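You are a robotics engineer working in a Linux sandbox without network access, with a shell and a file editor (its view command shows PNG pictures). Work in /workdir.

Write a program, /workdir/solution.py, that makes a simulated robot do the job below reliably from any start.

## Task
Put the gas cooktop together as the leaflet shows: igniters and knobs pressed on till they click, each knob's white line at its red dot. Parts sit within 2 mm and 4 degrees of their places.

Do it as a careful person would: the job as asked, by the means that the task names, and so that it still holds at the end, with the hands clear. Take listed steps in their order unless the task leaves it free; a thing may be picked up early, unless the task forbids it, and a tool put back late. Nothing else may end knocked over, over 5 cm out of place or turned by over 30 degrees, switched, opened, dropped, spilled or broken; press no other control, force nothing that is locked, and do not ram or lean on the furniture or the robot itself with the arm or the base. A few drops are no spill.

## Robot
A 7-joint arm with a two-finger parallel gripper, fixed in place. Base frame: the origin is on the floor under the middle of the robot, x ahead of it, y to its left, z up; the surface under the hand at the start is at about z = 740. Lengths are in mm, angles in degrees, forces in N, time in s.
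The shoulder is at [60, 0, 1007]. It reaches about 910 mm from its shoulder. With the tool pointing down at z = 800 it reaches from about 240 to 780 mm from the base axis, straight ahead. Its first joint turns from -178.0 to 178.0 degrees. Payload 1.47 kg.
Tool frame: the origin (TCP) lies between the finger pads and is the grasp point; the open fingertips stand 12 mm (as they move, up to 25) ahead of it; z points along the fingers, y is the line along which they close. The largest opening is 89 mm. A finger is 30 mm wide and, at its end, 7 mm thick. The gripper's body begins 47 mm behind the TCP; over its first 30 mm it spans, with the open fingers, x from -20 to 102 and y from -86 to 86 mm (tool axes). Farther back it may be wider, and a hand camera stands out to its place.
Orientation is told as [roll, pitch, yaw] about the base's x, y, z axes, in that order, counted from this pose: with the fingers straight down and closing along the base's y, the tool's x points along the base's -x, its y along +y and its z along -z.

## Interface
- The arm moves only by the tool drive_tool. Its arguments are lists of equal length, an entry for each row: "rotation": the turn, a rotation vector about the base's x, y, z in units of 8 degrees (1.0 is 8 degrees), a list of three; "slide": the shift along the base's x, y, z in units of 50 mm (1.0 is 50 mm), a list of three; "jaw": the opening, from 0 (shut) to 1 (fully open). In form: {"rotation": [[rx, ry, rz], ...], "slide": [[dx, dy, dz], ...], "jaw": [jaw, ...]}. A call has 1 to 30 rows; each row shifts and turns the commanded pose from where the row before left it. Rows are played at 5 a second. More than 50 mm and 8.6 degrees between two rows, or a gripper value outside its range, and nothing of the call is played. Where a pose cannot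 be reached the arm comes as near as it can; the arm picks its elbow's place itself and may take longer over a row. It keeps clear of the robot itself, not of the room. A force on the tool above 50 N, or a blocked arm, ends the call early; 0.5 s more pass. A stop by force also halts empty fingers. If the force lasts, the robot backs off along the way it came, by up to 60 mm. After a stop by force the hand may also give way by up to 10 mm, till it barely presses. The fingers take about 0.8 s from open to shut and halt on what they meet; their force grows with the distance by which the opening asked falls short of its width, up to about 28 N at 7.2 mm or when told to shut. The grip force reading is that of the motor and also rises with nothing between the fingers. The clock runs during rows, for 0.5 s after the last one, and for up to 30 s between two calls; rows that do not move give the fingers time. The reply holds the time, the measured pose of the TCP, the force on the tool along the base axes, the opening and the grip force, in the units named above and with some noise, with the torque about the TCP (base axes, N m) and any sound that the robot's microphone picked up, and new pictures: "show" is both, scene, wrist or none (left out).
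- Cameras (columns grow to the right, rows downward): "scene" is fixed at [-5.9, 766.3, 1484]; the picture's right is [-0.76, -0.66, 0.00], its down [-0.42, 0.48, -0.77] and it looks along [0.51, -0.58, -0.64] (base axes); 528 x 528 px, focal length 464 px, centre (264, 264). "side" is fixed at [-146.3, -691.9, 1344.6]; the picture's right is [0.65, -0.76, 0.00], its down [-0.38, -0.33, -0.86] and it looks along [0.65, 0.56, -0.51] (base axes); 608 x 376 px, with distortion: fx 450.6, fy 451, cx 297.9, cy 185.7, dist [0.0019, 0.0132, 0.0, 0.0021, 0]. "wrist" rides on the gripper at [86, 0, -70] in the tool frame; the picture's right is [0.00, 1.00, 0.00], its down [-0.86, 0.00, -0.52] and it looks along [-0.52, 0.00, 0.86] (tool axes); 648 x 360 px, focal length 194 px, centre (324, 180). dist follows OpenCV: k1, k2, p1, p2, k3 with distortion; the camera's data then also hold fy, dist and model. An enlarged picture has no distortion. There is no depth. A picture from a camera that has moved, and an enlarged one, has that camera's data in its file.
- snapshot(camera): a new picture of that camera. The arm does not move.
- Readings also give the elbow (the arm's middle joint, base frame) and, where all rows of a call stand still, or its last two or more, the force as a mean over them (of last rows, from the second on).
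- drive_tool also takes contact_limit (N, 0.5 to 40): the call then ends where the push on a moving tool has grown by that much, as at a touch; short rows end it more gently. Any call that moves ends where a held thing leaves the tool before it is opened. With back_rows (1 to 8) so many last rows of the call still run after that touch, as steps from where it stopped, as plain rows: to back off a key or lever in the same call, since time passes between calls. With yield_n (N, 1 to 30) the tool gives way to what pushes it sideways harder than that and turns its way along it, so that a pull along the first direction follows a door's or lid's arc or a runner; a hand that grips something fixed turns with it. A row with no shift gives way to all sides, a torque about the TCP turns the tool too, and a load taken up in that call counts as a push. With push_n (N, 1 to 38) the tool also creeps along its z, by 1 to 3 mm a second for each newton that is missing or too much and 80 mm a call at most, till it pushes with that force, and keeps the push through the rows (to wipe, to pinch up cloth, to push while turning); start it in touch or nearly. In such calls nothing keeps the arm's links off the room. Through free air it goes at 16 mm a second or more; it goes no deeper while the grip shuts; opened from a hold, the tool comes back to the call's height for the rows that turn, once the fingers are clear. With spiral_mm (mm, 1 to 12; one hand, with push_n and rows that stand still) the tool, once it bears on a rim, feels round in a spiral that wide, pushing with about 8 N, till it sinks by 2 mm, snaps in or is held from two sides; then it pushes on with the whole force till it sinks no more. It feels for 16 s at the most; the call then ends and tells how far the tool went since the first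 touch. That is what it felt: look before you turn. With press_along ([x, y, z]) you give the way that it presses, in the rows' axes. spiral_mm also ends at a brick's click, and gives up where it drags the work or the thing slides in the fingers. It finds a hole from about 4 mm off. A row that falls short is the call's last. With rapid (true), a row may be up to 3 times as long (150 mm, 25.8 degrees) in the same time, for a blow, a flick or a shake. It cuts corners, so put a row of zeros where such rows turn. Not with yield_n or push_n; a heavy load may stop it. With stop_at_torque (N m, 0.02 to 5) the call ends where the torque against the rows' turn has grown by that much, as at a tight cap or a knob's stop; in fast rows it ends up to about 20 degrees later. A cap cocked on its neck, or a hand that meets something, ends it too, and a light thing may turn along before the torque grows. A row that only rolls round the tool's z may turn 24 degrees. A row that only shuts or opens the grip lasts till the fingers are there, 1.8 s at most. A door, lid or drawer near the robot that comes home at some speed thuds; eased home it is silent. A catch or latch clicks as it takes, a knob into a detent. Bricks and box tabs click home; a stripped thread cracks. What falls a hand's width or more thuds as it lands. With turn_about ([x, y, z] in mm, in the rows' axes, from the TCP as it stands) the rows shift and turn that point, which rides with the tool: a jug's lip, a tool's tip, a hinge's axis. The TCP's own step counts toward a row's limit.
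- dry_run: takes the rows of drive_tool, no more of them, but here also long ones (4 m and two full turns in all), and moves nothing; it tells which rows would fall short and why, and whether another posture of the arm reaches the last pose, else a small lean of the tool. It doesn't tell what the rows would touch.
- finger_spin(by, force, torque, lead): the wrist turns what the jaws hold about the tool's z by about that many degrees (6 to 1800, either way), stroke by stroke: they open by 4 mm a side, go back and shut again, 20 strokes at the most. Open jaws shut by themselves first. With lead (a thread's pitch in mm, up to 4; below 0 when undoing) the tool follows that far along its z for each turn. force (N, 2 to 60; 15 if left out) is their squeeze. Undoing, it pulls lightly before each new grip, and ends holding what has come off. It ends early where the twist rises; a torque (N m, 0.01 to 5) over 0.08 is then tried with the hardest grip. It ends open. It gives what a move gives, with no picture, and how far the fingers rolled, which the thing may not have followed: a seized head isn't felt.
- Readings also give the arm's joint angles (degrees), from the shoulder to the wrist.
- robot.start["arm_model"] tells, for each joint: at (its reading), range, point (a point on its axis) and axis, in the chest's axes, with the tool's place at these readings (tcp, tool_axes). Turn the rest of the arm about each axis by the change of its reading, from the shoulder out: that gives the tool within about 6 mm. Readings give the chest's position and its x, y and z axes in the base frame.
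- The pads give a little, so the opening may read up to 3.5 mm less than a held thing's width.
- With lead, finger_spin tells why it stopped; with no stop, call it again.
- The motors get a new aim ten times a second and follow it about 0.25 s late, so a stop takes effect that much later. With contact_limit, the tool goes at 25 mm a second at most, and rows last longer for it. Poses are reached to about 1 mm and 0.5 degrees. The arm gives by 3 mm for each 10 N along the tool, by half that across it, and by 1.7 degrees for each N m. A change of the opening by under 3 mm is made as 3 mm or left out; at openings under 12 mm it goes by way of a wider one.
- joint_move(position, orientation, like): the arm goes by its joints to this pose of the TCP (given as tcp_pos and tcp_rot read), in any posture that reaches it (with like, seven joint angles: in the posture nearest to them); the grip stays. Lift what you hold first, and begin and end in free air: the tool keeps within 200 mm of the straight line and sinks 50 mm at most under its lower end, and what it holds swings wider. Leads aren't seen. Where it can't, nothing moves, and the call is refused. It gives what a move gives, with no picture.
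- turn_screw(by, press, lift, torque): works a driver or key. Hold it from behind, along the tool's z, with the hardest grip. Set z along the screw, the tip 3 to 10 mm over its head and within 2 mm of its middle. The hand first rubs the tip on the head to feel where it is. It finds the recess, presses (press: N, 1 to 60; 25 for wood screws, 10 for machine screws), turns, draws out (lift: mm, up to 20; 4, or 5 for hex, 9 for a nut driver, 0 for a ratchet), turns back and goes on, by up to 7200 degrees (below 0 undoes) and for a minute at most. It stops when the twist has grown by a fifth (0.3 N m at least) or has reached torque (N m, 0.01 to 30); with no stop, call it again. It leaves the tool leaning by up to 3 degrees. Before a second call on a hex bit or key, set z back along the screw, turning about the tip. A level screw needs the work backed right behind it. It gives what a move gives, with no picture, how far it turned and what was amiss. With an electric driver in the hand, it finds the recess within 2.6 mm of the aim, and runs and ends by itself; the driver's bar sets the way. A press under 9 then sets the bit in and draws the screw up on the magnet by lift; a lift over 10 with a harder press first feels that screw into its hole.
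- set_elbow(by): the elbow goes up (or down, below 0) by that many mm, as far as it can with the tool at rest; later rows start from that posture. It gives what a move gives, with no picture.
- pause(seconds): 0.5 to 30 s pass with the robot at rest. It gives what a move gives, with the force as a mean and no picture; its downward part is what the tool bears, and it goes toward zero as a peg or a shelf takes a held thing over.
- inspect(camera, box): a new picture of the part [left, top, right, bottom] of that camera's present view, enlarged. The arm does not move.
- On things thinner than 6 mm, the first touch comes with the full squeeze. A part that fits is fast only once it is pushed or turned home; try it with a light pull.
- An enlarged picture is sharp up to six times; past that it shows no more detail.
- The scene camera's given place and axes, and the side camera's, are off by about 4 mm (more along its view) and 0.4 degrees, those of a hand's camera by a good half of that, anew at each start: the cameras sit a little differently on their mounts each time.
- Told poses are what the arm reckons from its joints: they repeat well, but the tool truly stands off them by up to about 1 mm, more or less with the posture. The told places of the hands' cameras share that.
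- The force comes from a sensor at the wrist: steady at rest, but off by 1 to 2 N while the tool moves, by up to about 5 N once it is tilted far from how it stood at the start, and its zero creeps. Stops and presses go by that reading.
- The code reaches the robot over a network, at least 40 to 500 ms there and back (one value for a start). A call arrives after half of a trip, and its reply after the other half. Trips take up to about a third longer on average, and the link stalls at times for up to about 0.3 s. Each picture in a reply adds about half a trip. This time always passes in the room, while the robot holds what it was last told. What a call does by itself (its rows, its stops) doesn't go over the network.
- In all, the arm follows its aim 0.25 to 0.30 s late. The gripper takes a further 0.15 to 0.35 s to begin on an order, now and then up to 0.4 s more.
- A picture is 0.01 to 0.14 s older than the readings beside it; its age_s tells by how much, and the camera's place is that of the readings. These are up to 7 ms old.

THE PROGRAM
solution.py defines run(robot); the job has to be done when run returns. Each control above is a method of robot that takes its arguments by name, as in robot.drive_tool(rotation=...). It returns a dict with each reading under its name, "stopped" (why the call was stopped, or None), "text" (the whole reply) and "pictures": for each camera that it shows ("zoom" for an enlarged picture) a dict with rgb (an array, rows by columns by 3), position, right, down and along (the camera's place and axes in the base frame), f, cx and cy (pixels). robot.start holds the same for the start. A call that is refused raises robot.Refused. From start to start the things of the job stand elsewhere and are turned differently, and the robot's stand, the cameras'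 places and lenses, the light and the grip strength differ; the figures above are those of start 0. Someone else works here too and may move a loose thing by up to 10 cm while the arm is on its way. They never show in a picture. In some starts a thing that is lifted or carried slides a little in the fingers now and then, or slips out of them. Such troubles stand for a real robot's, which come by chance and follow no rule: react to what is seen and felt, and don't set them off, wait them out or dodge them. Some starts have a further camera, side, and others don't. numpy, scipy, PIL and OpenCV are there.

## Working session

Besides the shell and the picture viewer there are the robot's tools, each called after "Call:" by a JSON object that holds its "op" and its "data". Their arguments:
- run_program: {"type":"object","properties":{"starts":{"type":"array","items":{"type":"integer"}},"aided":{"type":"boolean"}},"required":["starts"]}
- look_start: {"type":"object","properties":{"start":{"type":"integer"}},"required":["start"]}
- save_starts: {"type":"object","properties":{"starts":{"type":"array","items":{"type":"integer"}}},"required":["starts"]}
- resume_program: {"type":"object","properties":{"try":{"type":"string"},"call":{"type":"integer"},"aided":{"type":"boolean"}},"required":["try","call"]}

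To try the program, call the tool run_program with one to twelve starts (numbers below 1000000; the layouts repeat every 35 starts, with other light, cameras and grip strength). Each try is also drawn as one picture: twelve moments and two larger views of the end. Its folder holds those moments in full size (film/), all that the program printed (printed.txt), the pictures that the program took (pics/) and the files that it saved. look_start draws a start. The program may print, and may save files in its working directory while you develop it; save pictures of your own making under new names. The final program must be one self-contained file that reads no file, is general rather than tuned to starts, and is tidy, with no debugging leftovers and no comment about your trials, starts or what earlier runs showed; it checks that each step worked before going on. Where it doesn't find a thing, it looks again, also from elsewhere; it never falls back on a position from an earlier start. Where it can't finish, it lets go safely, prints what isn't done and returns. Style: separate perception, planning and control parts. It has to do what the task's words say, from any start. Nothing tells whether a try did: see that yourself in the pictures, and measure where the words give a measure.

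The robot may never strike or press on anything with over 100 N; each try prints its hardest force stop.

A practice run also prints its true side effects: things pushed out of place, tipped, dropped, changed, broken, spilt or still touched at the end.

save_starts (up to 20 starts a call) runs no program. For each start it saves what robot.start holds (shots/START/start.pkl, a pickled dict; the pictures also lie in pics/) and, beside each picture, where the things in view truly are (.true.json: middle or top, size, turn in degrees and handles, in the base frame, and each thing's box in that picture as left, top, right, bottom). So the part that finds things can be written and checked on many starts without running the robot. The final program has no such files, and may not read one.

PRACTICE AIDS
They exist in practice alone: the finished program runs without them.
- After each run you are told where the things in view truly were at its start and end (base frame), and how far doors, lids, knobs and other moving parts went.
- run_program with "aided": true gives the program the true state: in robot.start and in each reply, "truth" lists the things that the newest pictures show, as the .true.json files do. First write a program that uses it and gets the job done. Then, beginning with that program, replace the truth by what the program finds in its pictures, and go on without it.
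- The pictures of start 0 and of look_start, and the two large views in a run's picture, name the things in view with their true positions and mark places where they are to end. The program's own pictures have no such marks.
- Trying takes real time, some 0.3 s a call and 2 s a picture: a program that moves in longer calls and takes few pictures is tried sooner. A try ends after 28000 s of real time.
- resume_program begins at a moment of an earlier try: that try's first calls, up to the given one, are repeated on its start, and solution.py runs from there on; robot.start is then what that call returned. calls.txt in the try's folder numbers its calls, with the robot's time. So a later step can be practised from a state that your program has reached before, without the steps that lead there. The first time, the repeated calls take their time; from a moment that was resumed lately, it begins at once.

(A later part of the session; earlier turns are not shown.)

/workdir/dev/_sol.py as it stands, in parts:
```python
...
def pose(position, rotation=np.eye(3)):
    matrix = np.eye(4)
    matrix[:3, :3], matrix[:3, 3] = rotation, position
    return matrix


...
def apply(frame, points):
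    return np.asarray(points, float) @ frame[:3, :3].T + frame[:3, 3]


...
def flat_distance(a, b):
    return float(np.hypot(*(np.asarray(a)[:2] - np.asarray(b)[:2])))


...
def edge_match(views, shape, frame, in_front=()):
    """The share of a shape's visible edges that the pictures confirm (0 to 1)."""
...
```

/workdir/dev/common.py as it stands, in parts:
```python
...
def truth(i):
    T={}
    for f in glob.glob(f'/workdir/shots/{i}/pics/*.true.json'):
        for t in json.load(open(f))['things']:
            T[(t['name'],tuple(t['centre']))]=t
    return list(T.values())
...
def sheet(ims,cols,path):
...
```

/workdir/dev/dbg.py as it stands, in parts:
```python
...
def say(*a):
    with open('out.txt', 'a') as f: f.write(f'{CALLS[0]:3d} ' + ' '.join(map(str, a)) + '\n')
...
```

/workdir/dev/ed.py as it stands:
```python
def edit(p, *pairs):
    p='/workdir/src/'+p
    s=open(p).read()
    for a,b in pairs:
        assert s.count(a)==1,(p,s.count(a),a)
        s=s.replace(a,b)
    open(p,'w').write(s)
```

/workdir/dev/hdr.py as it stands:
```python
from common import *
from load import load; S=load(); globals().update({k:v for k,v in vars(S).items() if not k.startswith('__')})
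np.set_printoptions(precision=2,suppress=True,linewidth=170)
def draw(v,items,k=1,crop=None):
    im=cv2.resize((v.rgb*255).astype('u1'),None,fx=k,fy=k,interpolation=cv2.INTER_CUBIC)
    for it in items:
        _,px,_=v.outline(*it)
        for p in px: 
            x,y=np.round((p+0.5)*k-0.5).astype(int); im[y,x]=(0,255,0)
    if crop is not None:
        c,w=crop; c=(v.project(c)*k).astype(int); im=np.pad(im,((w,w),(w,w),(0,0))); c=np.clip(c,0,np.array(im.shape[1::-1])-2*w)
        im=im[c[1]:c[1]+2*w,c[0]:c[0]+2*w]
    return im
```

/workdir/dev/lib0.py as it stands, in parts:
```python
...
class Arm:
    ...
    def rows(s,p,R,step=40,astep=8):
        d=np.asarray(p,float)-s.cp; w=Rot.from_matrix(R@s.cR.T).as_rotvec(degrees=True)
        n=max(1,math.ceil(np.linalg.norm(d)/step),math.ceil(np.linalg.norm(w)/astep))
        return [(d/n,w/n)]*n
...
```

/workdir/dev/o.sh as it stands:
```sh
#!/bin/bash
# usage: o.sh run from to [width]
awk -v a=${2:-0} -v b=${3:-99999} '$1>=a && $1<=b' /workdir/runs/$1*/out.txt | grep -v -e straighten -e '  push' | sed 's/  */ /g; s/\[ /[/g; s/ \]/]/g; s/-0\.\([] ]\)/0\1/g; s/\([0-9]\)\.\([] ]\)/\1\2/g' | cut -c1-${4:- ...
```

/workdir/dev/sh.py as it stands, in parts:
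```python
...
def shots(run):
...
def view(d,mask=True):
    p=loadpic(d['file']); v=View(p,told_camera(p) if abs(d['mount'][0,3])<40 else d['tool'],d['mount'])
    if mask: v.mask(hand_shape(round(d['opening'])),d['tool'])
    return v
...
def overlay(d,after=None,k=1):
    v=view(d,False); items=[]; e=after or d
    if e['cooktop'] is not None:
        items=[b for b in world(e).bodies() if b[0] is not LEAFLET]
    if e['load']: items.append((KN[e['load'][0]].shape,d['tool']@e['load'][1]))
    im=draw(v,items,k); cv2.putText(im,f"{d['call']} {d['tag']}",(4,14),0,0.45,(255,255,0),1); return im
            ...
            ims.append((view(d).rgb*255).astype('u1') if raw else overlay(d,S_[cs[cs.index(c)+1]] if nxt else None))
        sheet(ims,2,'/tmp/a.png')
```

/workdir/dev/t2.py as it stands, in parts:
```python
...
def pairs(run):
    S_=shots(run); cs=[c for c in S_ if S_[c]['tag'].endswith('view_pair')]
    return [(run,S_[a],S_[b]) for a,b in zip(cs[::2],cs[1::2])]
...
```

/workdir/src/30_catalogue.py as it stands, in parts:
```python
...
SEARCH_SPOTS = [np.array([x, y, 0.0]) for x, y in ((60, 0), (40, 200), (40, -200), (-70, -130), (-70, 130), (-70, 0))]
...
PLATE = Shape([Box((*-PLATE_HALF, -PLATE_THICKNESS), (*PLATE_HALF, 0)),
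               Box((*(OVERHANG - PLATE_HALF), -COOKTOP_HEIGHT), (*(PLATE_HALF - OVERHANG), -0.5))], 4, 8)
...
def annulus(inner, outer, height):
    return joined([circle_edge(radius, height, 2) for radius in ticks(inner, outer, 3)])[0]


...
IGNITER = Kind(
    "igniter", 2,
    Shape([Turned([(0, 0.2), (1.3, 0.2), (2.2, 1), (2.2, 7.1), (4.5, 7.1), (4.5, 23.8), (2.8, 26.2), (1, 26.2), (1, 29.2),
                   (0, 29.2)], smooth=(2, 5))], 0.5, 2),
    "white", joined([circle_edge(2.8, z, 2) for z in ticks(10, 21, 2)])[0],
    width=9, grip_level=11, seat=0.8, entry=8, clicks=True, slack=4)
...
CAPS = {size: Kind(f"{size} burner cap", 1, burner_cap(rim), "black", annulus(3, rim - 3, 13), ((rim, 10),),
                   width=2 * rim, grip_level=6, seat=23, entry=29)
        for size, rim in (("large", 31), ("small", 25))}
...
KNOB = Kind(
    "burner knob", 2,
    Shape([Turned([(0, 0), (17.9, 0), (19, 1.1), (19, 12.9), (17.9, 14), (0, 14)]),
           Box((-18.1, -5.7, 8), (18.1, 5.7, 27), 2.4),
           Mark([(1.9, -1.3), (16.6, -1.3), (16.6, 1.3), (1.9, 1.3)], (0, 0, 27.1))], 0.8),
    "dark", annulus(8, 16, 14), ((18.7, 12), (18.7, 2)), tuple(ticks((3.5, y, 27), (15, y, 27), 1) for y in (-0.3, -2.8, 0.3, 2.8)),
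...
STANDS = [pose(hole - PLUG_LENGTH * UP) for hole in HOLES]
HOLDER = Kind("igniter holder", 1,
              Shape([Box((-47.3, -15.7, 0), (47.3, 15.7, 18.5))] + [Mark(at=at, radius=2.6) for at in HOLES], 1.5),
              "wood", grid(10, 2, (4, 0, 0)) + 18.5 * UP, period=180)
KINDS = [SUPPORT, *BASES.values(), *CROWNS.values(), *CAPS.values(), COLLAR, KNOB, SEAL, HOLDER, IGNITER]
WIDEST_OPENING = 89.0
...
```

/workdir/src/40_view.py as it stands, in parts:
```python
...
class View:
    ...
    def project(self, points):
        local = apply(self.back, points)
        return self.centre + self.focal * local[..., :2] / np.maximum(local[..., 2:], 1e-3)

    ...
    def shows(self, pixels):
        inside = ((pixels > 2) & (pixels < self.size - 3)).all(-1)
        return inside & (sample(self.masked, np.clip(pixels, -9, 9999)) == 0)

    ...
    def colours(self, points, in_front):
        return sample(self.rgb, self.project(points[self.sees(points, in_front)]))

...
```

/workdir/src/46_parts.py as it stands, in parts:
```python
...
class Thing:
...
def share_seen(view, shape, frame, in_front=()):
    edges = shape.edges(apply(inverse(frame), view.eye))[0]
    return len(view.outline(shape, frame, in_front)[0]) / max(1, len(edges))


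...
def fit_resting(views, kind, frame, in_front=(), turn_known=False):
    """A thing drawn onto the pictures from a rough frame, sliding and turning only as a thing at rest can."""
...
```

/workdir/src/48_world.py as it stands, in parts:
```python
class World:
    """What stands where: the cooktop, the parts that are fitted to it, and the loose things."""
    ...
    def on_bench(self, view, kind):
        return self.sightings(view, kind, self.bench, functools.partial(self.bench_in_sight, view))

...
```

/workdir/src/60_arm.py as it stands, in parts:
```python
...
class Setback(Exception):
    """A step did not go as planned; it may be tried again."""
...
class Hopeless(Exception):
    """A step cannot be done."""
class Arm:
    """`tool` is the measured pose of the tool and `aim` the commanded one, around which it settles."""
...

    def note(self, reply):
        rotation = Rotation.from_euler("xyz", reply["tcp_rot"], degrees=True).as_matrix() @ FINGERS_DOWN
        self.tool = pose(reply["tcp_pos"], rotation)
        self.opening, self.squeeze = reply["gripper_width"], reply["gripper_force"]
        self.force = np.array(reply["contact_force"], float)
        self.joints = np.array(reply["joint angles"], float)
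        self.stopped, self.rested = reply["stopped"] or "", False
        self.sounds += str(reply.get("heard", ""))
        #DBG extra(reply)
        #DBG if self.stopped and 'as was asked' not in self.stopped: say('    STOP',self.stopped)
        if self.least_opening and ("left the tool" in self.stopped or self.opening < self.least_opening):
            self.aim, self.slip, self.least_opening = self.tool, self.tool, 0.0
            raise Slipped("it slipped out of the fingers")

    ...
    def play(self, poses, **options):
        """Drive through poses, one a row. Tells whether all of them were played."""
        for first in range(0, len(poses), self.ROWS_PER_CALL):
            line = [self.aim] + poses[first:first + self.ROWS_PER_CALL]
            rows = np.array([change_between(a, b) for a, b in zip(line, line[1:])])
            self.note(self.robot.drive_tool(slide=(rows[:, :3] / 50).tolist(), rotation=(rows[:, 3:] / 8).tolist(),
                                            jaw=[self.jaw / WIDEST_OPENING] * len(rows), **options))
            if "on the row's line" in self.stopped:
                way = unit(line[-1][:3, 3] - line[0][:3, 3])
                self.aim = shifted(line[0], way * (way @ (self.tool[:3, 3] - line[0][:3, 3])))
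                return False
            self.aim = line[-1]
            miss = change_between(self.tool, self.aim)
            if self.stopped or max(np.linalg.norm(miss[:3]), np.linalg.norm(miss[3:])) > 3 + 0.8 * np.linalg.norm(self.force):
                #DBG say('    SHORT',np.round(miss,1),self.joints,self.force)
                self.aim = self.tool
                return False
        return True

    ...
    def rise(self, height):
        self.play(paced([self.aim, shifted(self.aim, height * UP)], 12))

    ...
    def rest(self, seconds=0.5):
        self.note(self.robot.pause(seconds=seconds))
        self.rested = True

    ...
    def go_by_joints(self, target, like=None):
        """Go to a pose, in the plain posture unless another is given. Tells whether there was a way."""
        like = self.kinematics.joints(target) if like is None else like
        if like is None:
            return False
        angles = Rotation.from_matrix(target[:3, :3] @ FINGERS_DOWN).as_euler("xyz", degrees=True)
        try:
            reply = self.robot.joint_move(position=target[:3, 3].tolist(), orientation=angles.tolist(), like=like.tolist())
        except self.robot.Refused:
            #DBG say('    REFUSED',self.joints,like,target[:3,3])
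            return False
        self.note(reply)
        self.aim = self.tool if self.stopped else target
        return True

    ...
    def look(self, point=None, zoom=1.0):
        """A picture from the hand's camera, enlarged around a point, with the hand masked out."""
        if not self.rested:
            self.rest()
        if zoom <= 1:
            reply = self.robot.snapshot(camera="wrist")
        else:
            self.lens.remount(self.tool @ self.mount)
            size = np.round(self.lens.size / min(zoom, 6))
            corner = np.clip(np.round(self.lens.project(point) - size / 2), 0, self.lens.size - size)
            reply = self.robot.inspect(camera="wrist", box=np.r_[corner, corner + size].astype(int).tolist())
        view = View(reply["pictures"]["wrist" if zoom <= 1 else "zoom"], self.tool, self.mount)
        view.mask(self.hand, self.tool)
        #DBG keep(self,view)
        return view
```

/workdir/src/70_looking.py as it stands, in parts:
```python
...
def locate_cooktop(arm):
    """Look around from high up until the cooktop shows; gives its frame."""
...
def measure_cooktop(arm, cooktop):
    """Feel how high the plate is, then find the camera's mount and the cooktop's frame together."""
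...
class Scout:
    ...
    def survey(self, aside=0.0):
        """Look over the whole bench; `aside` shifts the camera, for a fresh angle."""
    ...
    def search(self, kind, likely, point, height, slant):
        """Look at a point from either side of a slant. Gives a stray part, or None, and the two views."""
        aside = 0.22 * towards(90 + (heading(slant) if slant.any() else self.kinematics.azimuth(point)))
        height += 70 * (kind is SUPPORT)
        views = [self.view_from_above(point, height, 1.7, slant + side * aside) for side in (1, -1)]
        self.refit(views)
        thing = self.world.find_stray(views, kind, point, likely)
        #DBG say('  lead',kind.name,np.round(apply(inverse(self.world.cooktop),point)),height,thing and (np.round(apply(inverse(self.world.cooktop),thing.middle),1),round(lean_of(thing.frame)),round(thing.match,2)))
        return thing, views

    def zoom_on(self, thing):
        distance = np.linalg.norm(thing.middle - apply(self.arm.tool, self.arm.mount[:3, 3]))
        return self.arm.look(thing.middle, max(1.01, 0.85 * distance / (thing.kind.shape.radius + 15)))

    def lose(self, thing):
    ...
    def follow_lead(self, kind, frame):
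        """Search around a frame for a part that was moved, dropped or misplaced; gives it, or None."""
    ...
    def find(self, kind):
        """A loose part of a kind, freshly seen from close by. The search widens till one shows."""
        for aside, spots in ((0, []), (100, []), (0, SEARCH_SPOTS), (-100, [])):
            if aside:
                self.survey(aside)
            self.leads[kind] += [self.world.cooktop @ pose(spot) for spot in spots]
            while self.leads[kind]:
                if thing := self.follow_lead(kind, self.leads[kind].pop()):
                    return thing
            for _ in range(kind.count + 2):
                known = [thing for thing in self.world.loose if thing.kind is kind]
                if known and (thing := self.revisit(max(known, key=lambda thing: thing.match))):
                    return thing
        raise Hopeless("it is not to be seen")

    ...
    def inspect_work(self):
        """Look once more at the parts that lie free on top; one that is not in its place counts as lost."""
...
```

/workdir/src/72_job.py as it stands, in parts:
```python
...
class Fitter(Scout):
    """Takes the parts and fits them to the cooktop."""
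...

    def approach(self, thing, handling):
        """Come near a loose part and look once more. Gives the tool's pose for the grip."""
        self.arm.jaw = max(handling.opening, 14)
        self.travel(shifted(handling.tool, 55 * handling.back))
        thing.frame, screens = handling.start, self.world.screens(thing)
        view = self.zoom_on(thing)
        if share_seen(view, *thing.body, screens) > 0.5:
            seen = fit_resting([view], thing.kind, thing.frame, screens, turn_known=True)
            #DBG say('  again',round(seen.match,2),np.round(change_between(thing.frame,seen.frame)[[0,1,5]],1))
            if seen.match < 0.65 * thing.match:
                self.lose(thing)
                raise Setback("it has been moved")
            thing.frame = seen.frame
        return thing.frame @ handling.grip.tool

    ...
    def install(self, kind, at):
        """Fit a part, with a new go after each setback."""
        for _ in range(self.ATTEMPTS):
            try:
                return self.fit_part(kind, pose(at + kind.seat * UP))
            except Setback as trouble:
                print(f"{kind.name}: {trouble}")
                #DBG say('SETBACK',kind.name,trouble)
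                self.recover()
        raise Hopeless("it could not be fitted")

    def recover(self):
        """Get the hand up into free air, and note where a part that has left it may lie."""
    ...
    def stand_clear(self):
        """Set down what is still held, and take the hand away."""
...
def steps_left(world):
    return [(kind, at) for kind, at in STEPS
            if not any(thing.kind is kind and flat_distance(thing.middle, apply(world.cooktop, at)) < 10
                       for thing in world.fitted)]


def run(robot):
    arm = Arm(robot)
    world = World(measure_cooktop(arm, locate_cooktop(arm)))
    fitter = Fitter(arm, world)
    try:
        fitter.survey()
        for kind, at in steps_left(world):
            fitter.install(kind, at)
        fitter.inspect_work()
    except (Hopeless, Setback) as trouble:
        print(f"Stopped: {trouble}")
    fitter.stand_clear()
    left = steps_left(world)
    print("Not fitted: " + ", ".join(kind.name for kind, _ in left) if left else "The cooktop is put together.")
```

```bash
cd /workdir/dev; python - <<'E'
from ed import edit
edit('70_looking.py',
('''        for aside, spots in ((0, []), (100, []), (0, SEARCH_SPOTS), (-100, [])):
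            if aside:
                self.survey(aside)
            self.leads[kind] += [self.world.cooktop @ pose(spot) for spot in spots]
''','''        for aside, spots in ((0, []), (100, SEARCH_SPOTS), (-100, [])):
            if aside:
                self.survey(aside)
'''),
('''                    return thing
        raise Hopeless("it is not to be seen")
''','''                    return thing
            for spot in spots:
                if thing := self.follow_lead(kind, self.world.cooktop @ pose(spot)):
                    return thing
        raise Hopeless(f"no {kind.name} is to be seen")
'''))
edit('60_arm.py',
('''    def note(self, reply):
''','''    def call(self, control, **arguments):
        try:
            return getattr(self.robot, control)(**arguments)
        except self.robot.Refused as refusal:
            raise Setback(f"{control} was refused: {refusal}") from refusal

    def note(self, reply):
'''),
('''            self.note(self.robot.drive_tool(slide=(rows[:, :3] / 50).tolist(), rotation=(rows[:, 3:] / 8).tolist(),
                                            jaw=[self.jaw / WIDEST_OPENING] * len(rows), **options))
''','''            self.note(self.call("drive_tool", slide=(rows[:, :3] / 50).tolist(), rotation=(rows[:, 3:] / 8).tolist(),
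                                jaw=[self.jaw / WIDEST_OPENING] * len(rows), **options))
'''),
("self.note(self.robot.pause(seconds=seconds))",'self.note(self.call("pause", seconds=seconds))'),
('''            reply = self.robot.joint_move(position=target[:3, 3].tolist(), orientation=angles.tolist(), like=like.tolist())
        except self.robot.Refused:
''','''            reply = self.call("joint_move", position=target[:3, 3].tolist(), orientation=angles.tolist(), like=like.tolist())
        except Setback:
'''),
('reply = self.robot.snapshot(camera="wrist")','reply = self.call("snapshot", camera="wrist")'),
('reply = self.robot.inspect(camera="wrist",','reply = self.call("inspect", camera="wrist",'))
s=open('/workdir/src/72_job.py').read()
i=s.index('def run(robot):')
s=s[:i]+'''def explore(arm):
    """The world with the cooktop in it, or None if that cannot be found."""
    for _ in range(3):
        try:
            return World(measure_cooktop(arm, locate_cooktop(arm)))
        except Setback as trouble:
            print(f"cooktop: {trouble}")
            arm.rise(100)
    return None


def assemble(fitter):
    """Fit the parts in the leaflet's order, and go back to those that a last look finds amiss."""
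    world = fitter.world
    for _ in range(4):
        try:
            if not world.loose:
                fitter.survey()
            for kind, at in steps_left(world):
                fitter.install(kind, at)
            fitter.inspect_work()
            if not steps_left(world):
                return
        except Setback as trouble:
            print(f"looking around: {trouble}")
            #DBG say('SETBACK looking',trouble)
            fitter.recover()


def run(robot):
    arm = Arm(robot)
    world = explore(arm)
    if world is None:
        print("Nothing is fitted: the cooktop was not found.")
        return
    fitter = Fitter(arm, world)
    try:
        assemble(fitter)
    except Hopeless as trouble:
        print(f"Stopped: {trouble}")
    finally:
        fitter.stand_clear()
        left = [kind.name for kind, _ in steps_left(world)]
        print("Not fitted: " + ", ".join(left) if left else "The cooktop is put together.")
'''
s=s.replace('raise Hopeless("it could not be fitted")','raise Hopeless(f"the {kind.name} could not be fitted")')
open('/workdir/src/72_job.py','w').write(s)
E
sed -i 's/^DROP = .*/DROP = 0.0/' dbg.py; sed -i "s/endswith('view_pair')/endswith(('view_pair','search','<listcomp>'))/" t2.py; cd ..; ./build.sh; grep -n "def keep" -A3 dev/dbg.py; python --version
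```

```text
18:def keep(arm, view):
19-    import sys
20-    fr = sys._getframe(2); tag = fr.f_code.co_name + '<' + fr.f_back.f_code.co_name
21-    w = fr.f_locals.get('self'); load = getattr(w, 'load', None); world = getattr(w, 'world', None)
Python 3.13.15
```

Call:
{"op": "run_program", "data": {"starts": [10,5,8,19,22,26]}}

```text
start 10: the program ran to its end; ended at 926 s after 492 calls; force stops 0; side effects: none; picture: runs/019_start10/film.png
truly, at the start (base frame, mm): large burner base middle [576.0, 411.0, 749.0], turned -104.0 degrees; large burner crown middle [437.0, 397.0, 749.0], turned -5.0 degrees; large burner cap middle [422.0, 494.0, 747.0], turned -134.0 degrees; pan support middle [753.0, 415.0, 766.0], turned 9.0 degrees; knob seal middle [402.0, -266.0, 744.0], turned 41.0 degrees; knob collar middle [374.0, -128.0, 745.0], turned -63.0 degrees; small burner base middle [587.0, -287.0, 749.0], turned -67.0 degrees; small burner crown middle [573.0, -408.0, 749.0], turned 101.0 degrees; small burner cap middle [389.0, -360.0, 747.0], turned 34.0 degrees; pan support middle [769.0, -369.0, 766.0], turned -97.0 degrees; knob seal middle [360.0, 43.0, 744.0], turned 89.0 degrees; knob collar middle [334.0, -216.0, 745.0], turned 75.0 degrees; igniter middle [370.0, 132.0, 765.0], turned -90.0 degrees; burner knob middle [378.0, 288.0, 753.0], turned 166.0 degrees; igniter middle [370.0, 87.0, 765.0], turned -90.0 degrees; burner knob middle [348.0, 195.0, 753.0], turned -166.0 degrees
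truly, at the end (base frame, mm): large burner base middle [571.0, 191.0, 788.0], turned -90.0 degrees; large burner crown middle [570.0, 191.0, 799.0], turned -35.0 degrees; large burner cap middle [570.0, 191.0, 809.0], turned -164.0 degrees; pan support middle [570.0, 191.0, 805.0], turned 90.0 degrees; knob seal middle [630.0, -154.0, 783.0], turned 61.0 degrees; knob collar middle [631.0, -154.0, 784.0], turned -63.0 degrees; small burner base middle [571.0, 0.0, 788.0], turned -90.0 degrees; small burner crown middle [570.0, 0.0, 799.0], turned 135.0 degrees; small burner cap middle [570.0, 0.0, 809.0], turned 83.0 degrees; pan support middle [571.0, 0.0, 805.0], turned 180.0 degrees; knob seal middle [510.0, -154.0, 783.0], turned -1.0 degrees; knob collar middle [510.0, -155.0, 784.0], turned 95.0 degrees; igniter middle [610.0, 191.0, 795.0], turned -69.0 degrees; burner knob middle [630.0, -154.0, 802.0], turned -89.0 degrees; igniter middle [604.0, 1.0, 795.0], turned -110.0 degrees; burner knob middle [510.0, -154.0, 802.0], turned -90.0 degrees
small burner crown: the fingers did not get hold of it
The cooktop is put together.

start 5: the program ran to its end; ended at 952 s after 544 calls; force stops 0; side effects: none; picture: runs/019_start5/film.png
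truly, at the start (base frame, mm): large burner base middle [54.0, 617.0, 749.0], turned -3.0 degrees; large burner crown middle [-52.0, 700.0, 749.0], turned -106.0 degrees; large burner cap middle [-89.0, 579.0, 747.0], turned 13.0 degrees; pan support middle [174.0, 776.0, 766.0], turned 64.0 degrees; knob seal middle [451.0, 87.0, 744.0], turned -116.0 degrees; knob collar middle [527.0, 34.0, 745.0], turned 128.0 degrees; small burner base middle [570.0, 153.0, 749.0], turned -37.0 degrees; small burner crown middle [624.0, -30.0, 749.0], turned -84.0 degrees; small burner cap middle [650.0, 77.0, 747.0], turned -128.0 degrees; pan support middle [761.0, 251.0, 766.0], turned 52.0 degrees; knob seal middle [284.0, 199.0, 744.0], turned -178.0 degrees; knob collar middle [372.0, 160.0, 745.0], turned 159.0 degrees; igniter middle [220.0, 265.0, 744.0], turned 116.0 degrees; burner knob middle [5.0, 508.0, 753.0], turned -75.0 degrees; igniter middle [200.0, 323.0, 765.0], turned -45.0 degrees; burner knob middle [108.0, 432.0, 753.0], turned -165.0 degrees
truly, at the end (base frame, mm): large burner base middle [268.0, 540.0, 788.0], turned -45.0 degrees; large burner crown middle [267.0, 539.0, 799.0], turned -136.0 degrees; large burner cap middle [267.0, 539.0, 809.0], turned -30.0 degrees; pan support middle [267.0, 539.0, 805.0], turned 45.0 degrees; knob seal middle [554.0, 337.0, 783.0], turned -69.0 degrees; knob collar middle [554.0, 338.0, 784.0], turned 158.0 degrees; small burner base middle [402.0, 405.0, 788.0], turned -45.0 degrees; small burner crown middle [402.0, 404.0, 799.0], turned -34.0 degrees; small burner cap middle [402.0, 404.0, 809.0], turned -88.0 degrees; pan support middle [402.0, 405.0, 805.0], turned 45.0 degrees; knob seal middle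 [469.0, 253.0, 783.0], turned -157.0 degrees; knob collar middle [469.0, 253.0, 784.0], turned 169.0 degrees; igniter middle [295.0, 567.0, 795.0], turned 11.0 degrees; burner knob middle [554.0, 337.0, 802.0], turned -45.0 degrees; igniter middle [426.0, 429.0, 795.0], turned -63.0 degrees; burner knob middle [469.0, 253.0, 802.0], turned -44.0 degrees
igniter: the fingers did not get hold of it
knob seal: the fingers did not get hold of it
knob seal: the fingers did not get hold of it
The cooktop is put together.

start 8: the program ran to its end; ended at 947 s after 525 calls; force stops 0; side effects: none; picture: runs/019_start8/film.png
truly, at the start (base frame, mm): large burner base middle [115.0, 550.0, 749.0], turned -92.0 degrees; large burner crown middle [53.0, 669.0, 749.0], turned -117.0 degrees; large burner cap middle [-7.0, 493.0, 747.0], turned -148.0 degrees; pan support middle [319.0, 807.0, 766.0], turned 174.0 degrees; knob seal middle [312.0, 170.0, 744.0], turned -158.0 degrees; knob collar middle [417.0, 108.0, 745.0], turned -43.0 degrees; small burner base middle [603.0, 44.0, 749.0], turned -42.0 degrees; small burner crown middle [764.0, 17.0, 749.0], turned 154.0 degrees; small burner cap middle [612.0, -116.0, 747.0], turned -135.0 degrees; pan support middle [864.0, 216.0, 766.0], turned 7.0 degrees; knob seal middle [340.0, 208.0, 744.0], turned -144.0 degrees; knob collar middle [551.0, -39.0, 745.0], turned -110.0 degrees; igniter middle [242.0, 192.0, 744.0], turned -48.0 degrees; burner knob middle [67.0, 432.0, 753.0], turned -154.0 degrees; igniter middle [271.0, 252.0, 765.0], turned -45.0 degrees; burner knob middle [213.0, 328.0, 753.0], turned -17.0 degrees
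truly, at the end (base frame, mm): large burner base middle [339.0, 469.0, 788.0], turned -45.0 degrees; large burner crown middle [339.0, 469.0, 799.0], turned -156.0 degrees; large burner cap middle [339.0, 469.0, 809.0], turned 172.0 degrees; pan support middle [337.0, 469.0, 805.0], turned -135.0 degrees; knob seal middle [540.0, 182.0, 783.0], turned -166.0 degrees; knob collar middle [626.0, 267.0, 784.0], turned -33.0 degrees; small burner base middle [473.0, 334.0, 788.0], turned -45.0 degrees; small burner crown middle [473.0, 334.0, 799.0], turned -175.0 degrees; small burner cap middle [473.0, 334.0, 809.0], turned -85.0 degrees; pan support middle [472.0, 335.0, 805.0], turned -45.0 degrees; knob seal middle [625.0, 267.0, 783.0], turned 175.0 degrees; knob collar middle [540.0, 182.0, 784.0], turned -80.0 degrees; igniter middle [366.0, 496.0, 795.0], turned 104.0 degrees; burner knob middle [624.0, 267.0, 802.0], turned -45.0 degrees; igniter middle [496.0, 358.0, 795.0], turned -55.0 degrees; burner knob middle [540.0, 182.0, 802.0], turned -45.0 degrees
knob seal: the fingers did not get hold of it
burner knob: the fingers did not get hold of it
The cooktop is put together.

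start 19: the program ran to its end; ended at 966 s after 539 calls; force stops 0; side effects: none; picture: runs/019_start19/film.png
truly, at the start (base frame, mm): large burner base middle [196.0, 606.0, 749.0], turned 127.0 degrees; large burner crown middle [113.0, 689.0, 749.0], turned -138.0 degrees; large burner cap middle [147.0, 499.0, 747.0], turned 49.0 degrees; pan support middle [294.0, 756.0, 766.0], turned -50.0 degrees; knob seal middle [308.0, 230.0, 744.0], turned -46.0 degrees; knob collar middle [415.0, 114.0, 745.0], turned -113.0 degrees; small burner base middle [656.0, 60.0, 749.0], turned 14.0 degrees; small burner crown middle [581.0, -65.0, 749.0], turned -122.0 degrees; small burner cap middle [731.0, -55.0, 747.0], turned -71.0 degrees; pan support middle [837.0, 151.0, 766.0], turned 121.0 degrees; knob seal middle [369.0, 181.0, 744.0], turned -130.0 degrees; knob collar middle [478.0, 40.0, 745.0], turned -53.0 degrees; igniter middle [239.0, 284.0, 765.0], turned -45.0 degrees; burner knob middle [77.0, 441.0, 753.0], turned 165.0 degrees; igniter middle [210.0, 243.0, 744.0], turned 46.0 degrees; burner knob middle [179.0, 362.0, 753.0], turned -166.0 degrees
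truly, at the end (base frame, mm): large burner base middle [339.0, 468.0, 788.0], turned -45.0 degrees; large burner crown middle [339.0, 468.0, 799.0], turned -168.0 degrees; large burner cap middle [338.0, 468.0, 809.0], turned 20.0 degrees; pan support middle [473.0, 334.0, 805.0], turned -45.0 degrees; knob collar middle [540.0, 183.0, 784.0], turned -103.0 degrees; small burner base middle [473.0, 334.0, 788.0], turned -45.0 degrees; small burner crown middle [472.0, 334.0, 799.0], turned -82.0 degrees; small burner cap middle [472.0, 335.0, 809.0], turned -30.0 degrees; pan support middle [338.0, 469.0, 805.0], turned 135.0 degrees; knob seal middle [540.0, 182.0, 783.0], turned -140.0 degrees; knob collar middle [625.0, 267.0, 784.0], turned -34.0 degrees; igniter middle [496.0, 358.0, 795.0], turned -65.0 degrees; burner knob middle [540.0, 182.0, 802.0], turned -50.0 degrees; igniter middle [366.0, 496.0, 795.0], turned 124.0 degrees; burner knob middle [624.0, 267.0, 802.0], turned -45.0 degrees; gas cooktop middle [444.0, 362.0, 770.0], turned -45.0 degrees
small burner base: it slipped out of the fingers
pan support: it slipped out of the fingers
The cooktop is put together.

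start 22: the program ran to its end; ended at 1033 s after 521 calls; force stops 0; side effects: none; picture: runs/019_start22/film.png
truly, at the start (base frame, mm): large burner base middle [561.0, 313.0, 749.0], turned 85.0 degrees; large burner crown middle [426.0, 391.0, 749.0], turned -157.0 degrees; large burner cap middle [420.0, 260.0, 747.0], turned -15.0 degrees; pan support middle [762.0, 358.0, 766.0], turned -130.0 degrees; knob seal middle [332.0, -1.0, 744.0], turned 140.0 degrees; knob collar middle [346.0, -155.0, 745.0], turned -49.0 degrees; small burner base middle [529.0, -387.0, 749.0], turned -65.0 degrees; small burner crown middle [510.0, -504.0, 749.0], turned -24.0 degrees; small burner cap middle [394.0, -549.0, 747.0], turned -24.0 degrees; pan support middle [738.0, -459.0, 766.0], turned 62.0 degrees; knob seal middle [343.0, -69.0, 744.0], turned -21.0 degrees; knob collar middle [370.0, -247.0, 745.0], turned -93.0 degrees; igniter middle [320.0, 22.0, 744.0], turned -10.0 degrees; burner knob middle [370.0, 162.0, 753.0], turned -39.0 degrees; igniter middle [370.0, -13.0, 765.0], turned -90.0 degrees; burner knob middle [367.0, 90.0, 753.0], turned 84.0 degrees
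truly, at the end (base frame, mm): large burner base middle [571.0, 92.0, 788.0], turned -89.0 degrees; large burner crown middle [570.0, 92.0, 799.0], turned 164.0 degrees; large burner cap middle [571.0, 92.0, 809.0], turned -45.0 degrees; pan support middle [570.0, 92.0, 805.0], turned 180.0 degrees; knob seal middle [511.0, -253.0, 783.0], turned 107.0 degrees; knob collar middle [511.0, -253.0, 784.0], turned -49.0 degrees; small burner base middle [571.0, -98.0, 788.0], turned -90.0 degrees; small burner crown middle [570.0, -98.0, 799.0], turned 17.0 degrees; small burner cap middle [570.0, -98.0, 809.0], turned 26.0 degrees; pan support middle [570.0, -98.0, 805.0], turned 0.0 degrees; knob seal middle [630.0, -253.0, 783.0], turned -65.0 degrees; knob collar middle [631.0, -253.0, 784.0], turned -73.0 degrees; igniter middle [610.0, 92.0, 795.0], turned 106.0 degrees; burner knob middle [510.0, -253.0, 802.0], turned -90.0 degrees; igniter middle [604.0, -98.0, 795.0], turned -100.0 degrees; burner knob middle [630.0, -253.0, 802.0], turned -90.0 degrees
large burner base: the fingers did not get hold of it
The cooktop is put together.

start 26: the program ran to its end; ended at 971 s after 505 calls; force stops 0; side effects: none; picture: runs/019_start26/film.png
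truly, at the start (base frame, mm): large burner base middle [503.0, 280.0, 749.0], turned -113.0 degrees; large burner crown middle [516.0, 406.0, 749.0], turned 156.0 degrees; large burner cap middle [349.0, 373.0, 747.0], turned 158.0 degrees; pan support middle [770.0, 327.0, 766.0], turned 139.0 degrees; knob seal middle [369.0, -98.0, 744.0], turned -62.0 degrees; knob collar middle [359.0, -208.0, 745.0], turned 10.0 degrees; small burner base middle [512.0, -437.0, 749.0], turned 59.0 degrees; small burner crown middle [486.0, -567.0, 749.0], turned -82.0 degrees; small burner cap middle [360.0, -471.0, 747.0], turned -164.0 degrees; pan support middle [699.0, -433.0, 766.0], turned -82.0 degrees; knob seal middle [322.0, 72.0, 744.0], turned -152.0 degrees; knob collar middle [355.0, -336.0, 745.0], turned -90.0 degrees; igniter middle [370.0, 32.0, 765.0], turned -90.0 degrees; burner knob middle [364.0, 192.0, 753.0], turned 162.0 degrees; igniter middle [334.0, -39.0, 744.0], turned 38.0 degrees; burner knob middle [388.0, 115.0, 753.0], turned -171.0 degrees
truly, at the end (base frame, mm): large burner base middle [571.0, 92.0, 788.0], turned -90.0 degrees; large burner crown middle [571.0, 92.0, 799.0], turned 127.0 degrees; large burner cap middle [570.0, 92.0, 809.0], turned 118.0 degrees; pan support middle [570.0, -98.0, 805.0], turned 90.0 degrees; knob seal middle [630.0, -254.0, 783.0], turned -94.0 degrees; knob collar middle [511.0, -253.0, 784.0], turned 20.0 degrees; small burner base middle [571.0, -98.0, 788.0], turned -90.0 degrees; small burner crown middle [570.0, -98.0, 799.0], turned -42.0 degrees; small burner cap middle [571.0, -99.0, 809.0], turned -114.0 degrees; pan support middle [571.0, 91.0, 805.0], turned -90.0 degrees; knob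 seal middle [510.0, -253.0, 783.0], turned 150.0 degrees; knob collar middle [631.0, -253.0, 784.0], turned -60.0 degrees; igniter middle [604.0, -98.0, 795.0], turned -110.0 degrees; burner knob middle [630.0, -253.0, 802.0], turned -90.0 degrees; igniter middle [610.0, 92.0, 795.0], turned 25.0 degrees; burner knob middle [510.0, -253.0, 802.0], turned -90.0 degrees
knob seal: the fingers did not get hold of it
The cooktop is put together.
```

```bash
cd /workdir; for r in 019_start10 019_start5 019_start8 019_start22 019_start26; do echo == $r; dev/o.sh $r 0 9999 130 | grep -B5 -A3 'did not get hold' | grep -v -e cooktop -e stray -e check -e '^--' -e ' put'; done
```

```text
== 019_start10
179 take small burner crown [2 -450 -31] m 0.84 cost 0.0 open 62 w 50 at [0 0 30] lean 0 roll -1 0
182 again 0.86 [-0.4 0.1 0]
184 down True [0.5 0.4 7.5]
186 SETBACK small burner crown the fingers did not get hold of it
193 lead small burner crown [1 -450 -39] 250 (array([-33.7, -501.8, -30.9]), 0, 0.84)
== 019_start5
 51 SURVEY 16 [('igniter', 0.66)]
 58 take igniter [-227 -10 -35] m 0.83 cost 0.8 open 21 w 9 at [21 0 16] lean 0 roll 57 74
 64 again 0.88 [0.1 -0.2 -0.1]
 67 down True [-0.1 0.3 0.2]
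 68 shut 0.0 22.5
 70 SETBACK igniter the fingers did not get hold of it
 79 lead igniter [-227 -9 -39] 250 (array([-229 , -61.3, -34.9]), 90, 0.81)
299 take knob seal [-190 -300 -35] m 0.93 cost 0.0 open 38 w 26 at [0 0 28] lean 0 roll 3 1
302 again 0.86 [-0.1 0.1 0]
305 down False [0.5 -0.5 2]
306 shut 24.0 1.3
308 SETBACK knob seal the fingers did not get hold of it
315 lead knob seal [-190 -300 -40] 250 (array([-189.9, -300.3, -35.2]), 0, 0.95)
340 take knob seal [-228 -102 -35] m 0.93 cost 0.4 open 38 w 26 at [0 0 28] lean 0 roll 3 3
345 again 0.84 [-0.2 -0.1 0]
348 down False [0 0.4 0.2]
349 shut 24.0 1.2
351 SETBACK knob seal the fingers did not get hold of it
360 lead knob seal [-228 -102 -39] 250 (array([-228.2, -101.4, -34.8]), 0, 0.93)
== 019_start8
277 take knob seal [-183 -35 -35] m 0.94 cost 0.2 open 38 w 26 at [0 0 28] lean 0 roll -1 0
280 again 0.87 [-0.1 0.3 0]
283 down False [0.3 0.2 1.3]
284 shut 24.1 0.1
286 SETBACK knob seal the fingers did not get hold of it
298 lead knob seal [-183 -36 -39] 250 (array([-183.5, -35.2, -34.3]), 0, 0.95)
388 take burner knob [-214 317 -26] m 0.87 cost 3.5 open 23 w 11 at [0 0 41] lean 0 roll -152 20
394 again 0.9 [-0.3 0 -0.3]
397 down False [-0.3 -0.3 -0.1]
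398 shut 0.0 23.0
400 SETBACK burner knob the fingers did not get hold of it
410 lead burner knob [-216 316 -40] 250 (array([-216.8, 234.2, -26.8]), 0, 0.89)
== 019_start22
131 take large burner base [-10 371 -30] m 0.85 cost 0.5 open 70 w 58 at [0 0 28] lean 0 roll 90 -63
135 again 0.87 [-0.1 0.1 -0.1]
138 down False [0.1 0.2 0.4]
139 shut 0.0 15.7
141 SETBACK large burner base the fingers did not get hold of it
149 lead large burner base [-10 371 -40] 250 (array([-26.7, 453.3, -30.7]), 0, 0.82)
== 019_start26
279 take knob seal [-201 -40 -35] m 0.92 cost 0.3 open 38 w 26 at [0 0 28] lean 0 roll -2 4
282 again 0.91 [-0.2 0.7 0]
285 down False [0.7 -0.6 0.2]
286 shut 24.4 1.0
288 SETBACK knob seal the fingers did not get hold of it
298 lead knob seal [-201 -39 -39] 250 (array([-201.3, -39.5, -34.5]), 0, 0.94)
```

```bash
cd /workdir; dev/o.sh 019_start19 0 9999 130 | awk '/take/{k=$3" "$4} k=="burner knob"' | grep -v cooktop;  dev/o.sh 019_start19 0 9999 130 | grep -B3 -A6 slipped | grep -v cooktop
```

```text
382 take burner knob [-187 188 -25] m 0.90 cost 3.0 open 23 w 11 at [0 0 41] lean 0 roll -147 20
388 again 0.89 [0 -0.5 -0.6]
391 down False [-0.5 -0.2 1.2]
392 shut 12.0 28.3
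398 held 0.89 [0 0 0 0 0 0] 0.88 [0.5 0 -1 0 0.2 0]
400 put True [0.4 0.3 1.2]
404 extra {'heard': 'snap'}
404 pressed 0.1 [-5 -2 18] snap
409 check 0.92 [0.1 0 0.2]
431 SURVEY 4 []
438 take burner knob [-202 316 -26] m 0.88 cost 3.5 open 50 w 38 at [0 0 28] lean 0 roll 70 -73
442 again 0.88 [-0.1 0 0.5]
445 down False [0.1 -1.2 0.7]
446 shut 37.6 27.7
456 held 0.75 [0.6 -0.1 0.6 0 0 0] 0.76 [0.3 0 1.4 0 -1 0]
459 put True [-0.1 -0.2 8.5]
460 rub 1.8 [-1.1 0.6] -1.9 [1.1 -2.2 0.2]
462 put True [-0.8 0.3 0.9]
466 extra {'heard': 'snap'}
466 pressed -0.5 [-4 -2 21] snap
471 check 0.89 [-0.5 -0.5 -3.2]
164 down False [-0.5 -0.1 0.7]
165 shut 46.0 27.7
166 STOP stopped in row 7: the held thing left the tool; the commanded pose is now the measured one
166 SETBACK small burner base it slipped out of the fingers
167 fell at [-64 -355 1] 
173 stray [([-62.0, -363.0, -30.0], 0, 0.92, True), ([-62.0, -363.0, -30.0], 0, 0.92, True), ([-64.0, -356.0, 8.0], 4, 0.0, False)
173 lead small burner base [-64 -355 -39] 250 (array([-61.9, -363.3, -30]), 0, 0.92)
173 take small burner base [-62 -363 -30] m 0.92 cost 0.2 open 58 w 46 at [0 0 30] lean 0 roll 53 -39
176 again 0.86 [-0.1 0.4 0]
--
503 down False [0.4 0.6 -0.3]
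504 shut 6.1 27.7
505 STOP stopped in row 14: the held thing left the tool; the commanded pose is now the measured one
505 SETBACK pan support it slipped out of the fingers
505 fell at [27 345 42] 
511 stray [([73.0, 353.0, -15.0], 0, 0.86, True), ([73.0, 353.0, -15.0], 0, 0.86, True), ([26.0, 345.0, 11.0], 0, 0.0, True)]
511 lead pan support [26 345 -39] 320 (array([73 , 352.8, -13.4]), 0, 0.85)
511 take pan support [73 353 -13] m 0.85 cost 0.1 open 18 w 6 at [-46 0 66] lean 0 roll -45 7
514 again 0.85 [0.4 0.1 0.1]
```

```bash
cd /workdir; for r in runs/018_start7 runs/018_start13 runs/019*; do echo -n "$(basename $r): "; dev/o.sh $(basename $r) 0 9999 130 | awk '/take/{k=$3" "$4} k=="knob seal" && /shut|put|held/ {$1=""; if ($2=="held") print $2,$3; else print}' | tr '\n' '|'; echo; done
```

```text
018_start7:  shut 24.7 1.4|held 0.84| put True [-0.2 0.3 -1.7]| shut 25.1 3.0|held 0.85| put False [0.7 -0.3 -0.2]|
018_start13:  shut 25.6 3.4|held 0.87| put False [0.2 0.5 -1.4]| shut 25.6 3.1|held 0.90| put True [0.6 0.4 -0.7]|
019_start10:  shut 25.2 2.8|held 0.91| put False [0.1 0.1 -1]| shut 25.5 4.1|held 0.90| put True [0.3 0.4 -0.4]|
019_start19:  shut 25.6 5.1|held 0.87| put True [0.3 -0.2 0]| shut 25.6 4.6|held 0.85| put True [0 0 0]|
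019_start22:  shut 24.9 0.8|held 0.90| put True [1 0 -1.5]| shut 24.9 1.2|held 0.90| put True [0.1 -0.3 -2.5]|
019_start26:  shut 24.4 1.0| shut 25.6 4.2|held 0.88| put True [0 -0.4 -0.7]| shut 24.8 2.3|held 0.88| put False [0.5 -0.9 -2.5]|
019_start5:  shut 24.0 1.3| shut 25.6 4.7|held 0.84| put False [0.2 -0.3 -0.3]| shut 24.0 1.2| shut 25.2 5.5|held 0.83| put True [-0.1 0.3 -0.5]|
019_start8:  shut 24.1 0.1| shut 25.5 6.1|held 0.88| put True [-0.3 -0.1 -0.2]| shut 25.5 3.2|held 0.89| put False [0.8 0.6 -1]|
```

```bash
cd /workdir; grep -h SURVEY runs/019*/out.txt; cd dev; export OMP_NUM_THREADS=1 OPENBLAS_NUM_THREADS=1; cat > t3.py <<'E'
from sh import *
import collections
for r in sys.argv[1:]:
    S_=shots(r); prev=None; cs=list(S_)
    for c,d in S_.items():
        if d['loose'] is None or d['tag'].startswith('survey'): continue
        n=collections.Counter([x[0] for x in d['loose']]+[x[0] for x in d['fitted']]+([d['load'][0]] if d['load'] else []))
        miss={k.name:k.count-n[k.name] for k in KINDS if k.count!=n[k.name]}
        if miss!=prev and d['tag'].startswith('view_from_above<revisit'): print(r,c,d['tag'],miss); prev=miss
E
python t3.py 019_start19 019_start10 019_start5 019_start8 019_start22 019_start26
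```

```text
 51 SURVEY 16 [('igniter', 0.6)]
 51 SURVEY 17 [('igniter', 0.66)]
431 SURVEY 4 []
 51 SURVEY 17 [('knob collar', 0.74), ('igniter', 0.7)]
 51 SURVEY 16 []
 51 SURVEY 16 [('igniter', 0.66)]
 51 SURVEY 16 []
019_start19 58 view_from_above<revisit {}
019_start19 269 view_from_above<revisit {'burner knob': 1}
019_start19 438 view_from_above<revisit {}
019_start10 57 view_from_above<revisit {'igniter': 1}
019_start10 82 view_from_above<revisit {}
019_start5 58 view_from_above<revisit {'large burner cap': 1}
019_start5 176 view_from_above<revisit {}
019_start8 55 view_from_above<revisit {'igniter': 1}
019_start8 103 view_from_above<revisit {}
019_start22 59 view_from_above<revisit {}
019_start26 55 view_from_above<revisit {'igniter': 1}
019_start26 102 view_from_above<revisit {}
```

```bash
cd /workdir/dev; export OMP_NUM_THREADS=1 OPENBLAS_NUM_THREADS=1; cat > t4.py <<'E'
from sh import *
S_=shots('019_start19'); cs=[c for c,d in S_.items() if d['tag'].startswith('view_from_above<revisit') and c<=269]
d=S_[cs[-2]]; print(cs); v=view(d); W=world(d)
for t in W.loose:
    if t.kind is KNOB:
        f=fit_resting([v],KNOB,t.frame,[(PLATE,W.cooktop)],True); print(v.project(t.middle),share_seen(v,*t.body),f.match,edge_match([v],KNOB.shape,f.frame))
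print([(v.project(t.middle),t.match) for t in W.on_bench(v,KNOB)])
ims=[overlay(d)]
S_=shots('019_start5'); d0=S_[58]; W=world(d0)
for c in (33,36,39,42):
    v=view(S_[c]); p=np.array([-89,579,740.]); 
    if v.shows(v.project(p)):
        f=fit_resting([v],CAPS['large'],pose(p)); print(c,v.project(p),share_seen(v,*f.body),f.match,edge_match([v],f.kind.shape,f.frame),np.median(v.colours(apply(f.frame,f.kind.face),()),0)); ims.append(draw(v,[f.body]))
sheet(ims,2,'/tmp/a.png')
E
python t4.py
```

```text
[58, 101, 128, 158, 196, 221, 245, 269]
[236.37 290.27] 1.0 0.8848424997654711 0.8848424997654711
[419.15 373.87] 0.27755905511811024 0.0 0.6200635272272125
[]
39 [193.69 258.02] 1.0 0.6073980642589722 0.6073980642589722 [0.35 0.34 0.33]
```

View /tmp/a.png

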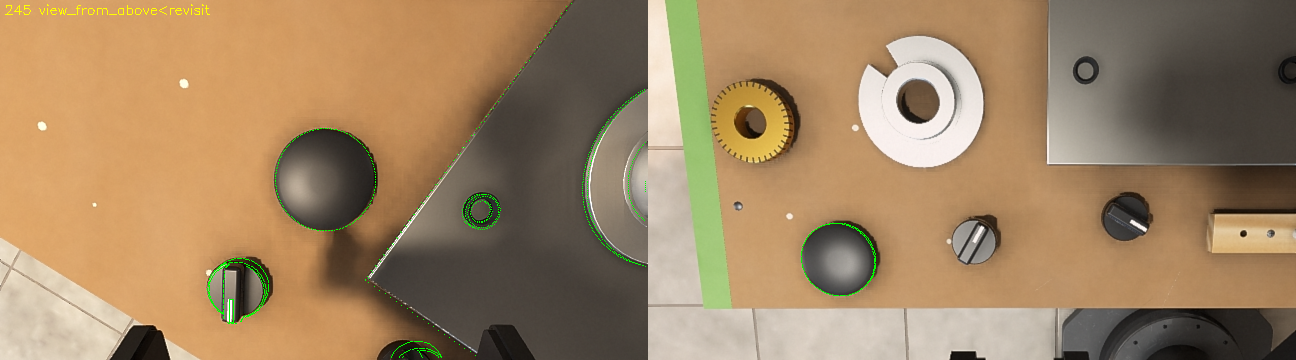

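```bash
cd /workdir/dev; export OMP_NUM_THREADS=1 OPENBLAS_NUM_THREADS=1; cat > t5.py <<'E'
from sh import *
occ=[];emp=[]
for r in ('019_start19','019_start10','019_start5','019_start8','019_start22','019_start26','018_start7','018_start13'):
    S_=shots(r); n=int(r.split('start')[1]); st=[np.array(t['centre']) for t in truth(n) if t['name']=='igniter' and t['centre'][2]>755]
    H=[Thing(HOLDER,f) for d in S_.values() if d['loose'] for k,f,m in d['loose'] if k==HOLDER.name][0]
    first=min(c for c,d in S_.items() if d['tag'].endswith('approach'))
    for c,d in S_.items():
        if not d['tag'].startswith(('survey','view_from')) or (first<c<180): continue
        v=view(d); W=world(d)
        if share_seen(v,*H.body)<0.9: continue
        h=fit_resting([v],HOLDER,H.frame,(),True)
        for s in STANDS:
            f=h.frame@s; o=c<first and any(flat_distance(f[:3,3],p)<5 for p in st)
            e=fit_resting([v],IGNITER,f,[h.body]); em=edge_match([v],IGNITER.shape,e.frame,[h.body])
            wood=np.median(v.colours(apply(h.frame,HOLDER.face),()).max(1))
            hole=v.colours(apply(f,annulus(0.5,2,7)),()); body=v.colours(apply(f,IGNITER.face),())
            m=np.median(body,0); w=np.median(v.colours(apply(h.frame,HOLDER.face),()),0)
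            (occ if o else emp).append((em,e.match,np.percentile(hole.max(1),20)/wood,(m[2]/m[0])/(w[2]/w[0])))
for n,a in (('occ',occ),('emp',emp)):
    a=np.array(a); print(n,len(a)); print(np.percentile(a,[0,10,50,90,100],axis=0).T)
E
python t5.py
```

```text
occ 13
[[0.52 0.52 0.67 0.75 0.82]
 [0.52 0.52 0.67 0.75 0.82]
 [0.58 0.65 0.81 0.93 1.13]
 [1.2  1.27 1.38 1.54 1.71]]
emp 57
[[0.2  0.28 0.36 0.49 0.6 ]
 [0.2  0.28 0.36 0.49 0.6 ]
 [0.05 0.08 0.13 0.22 0.29]
 [0.88 1.01 1.08 1.14 1.22]]
```

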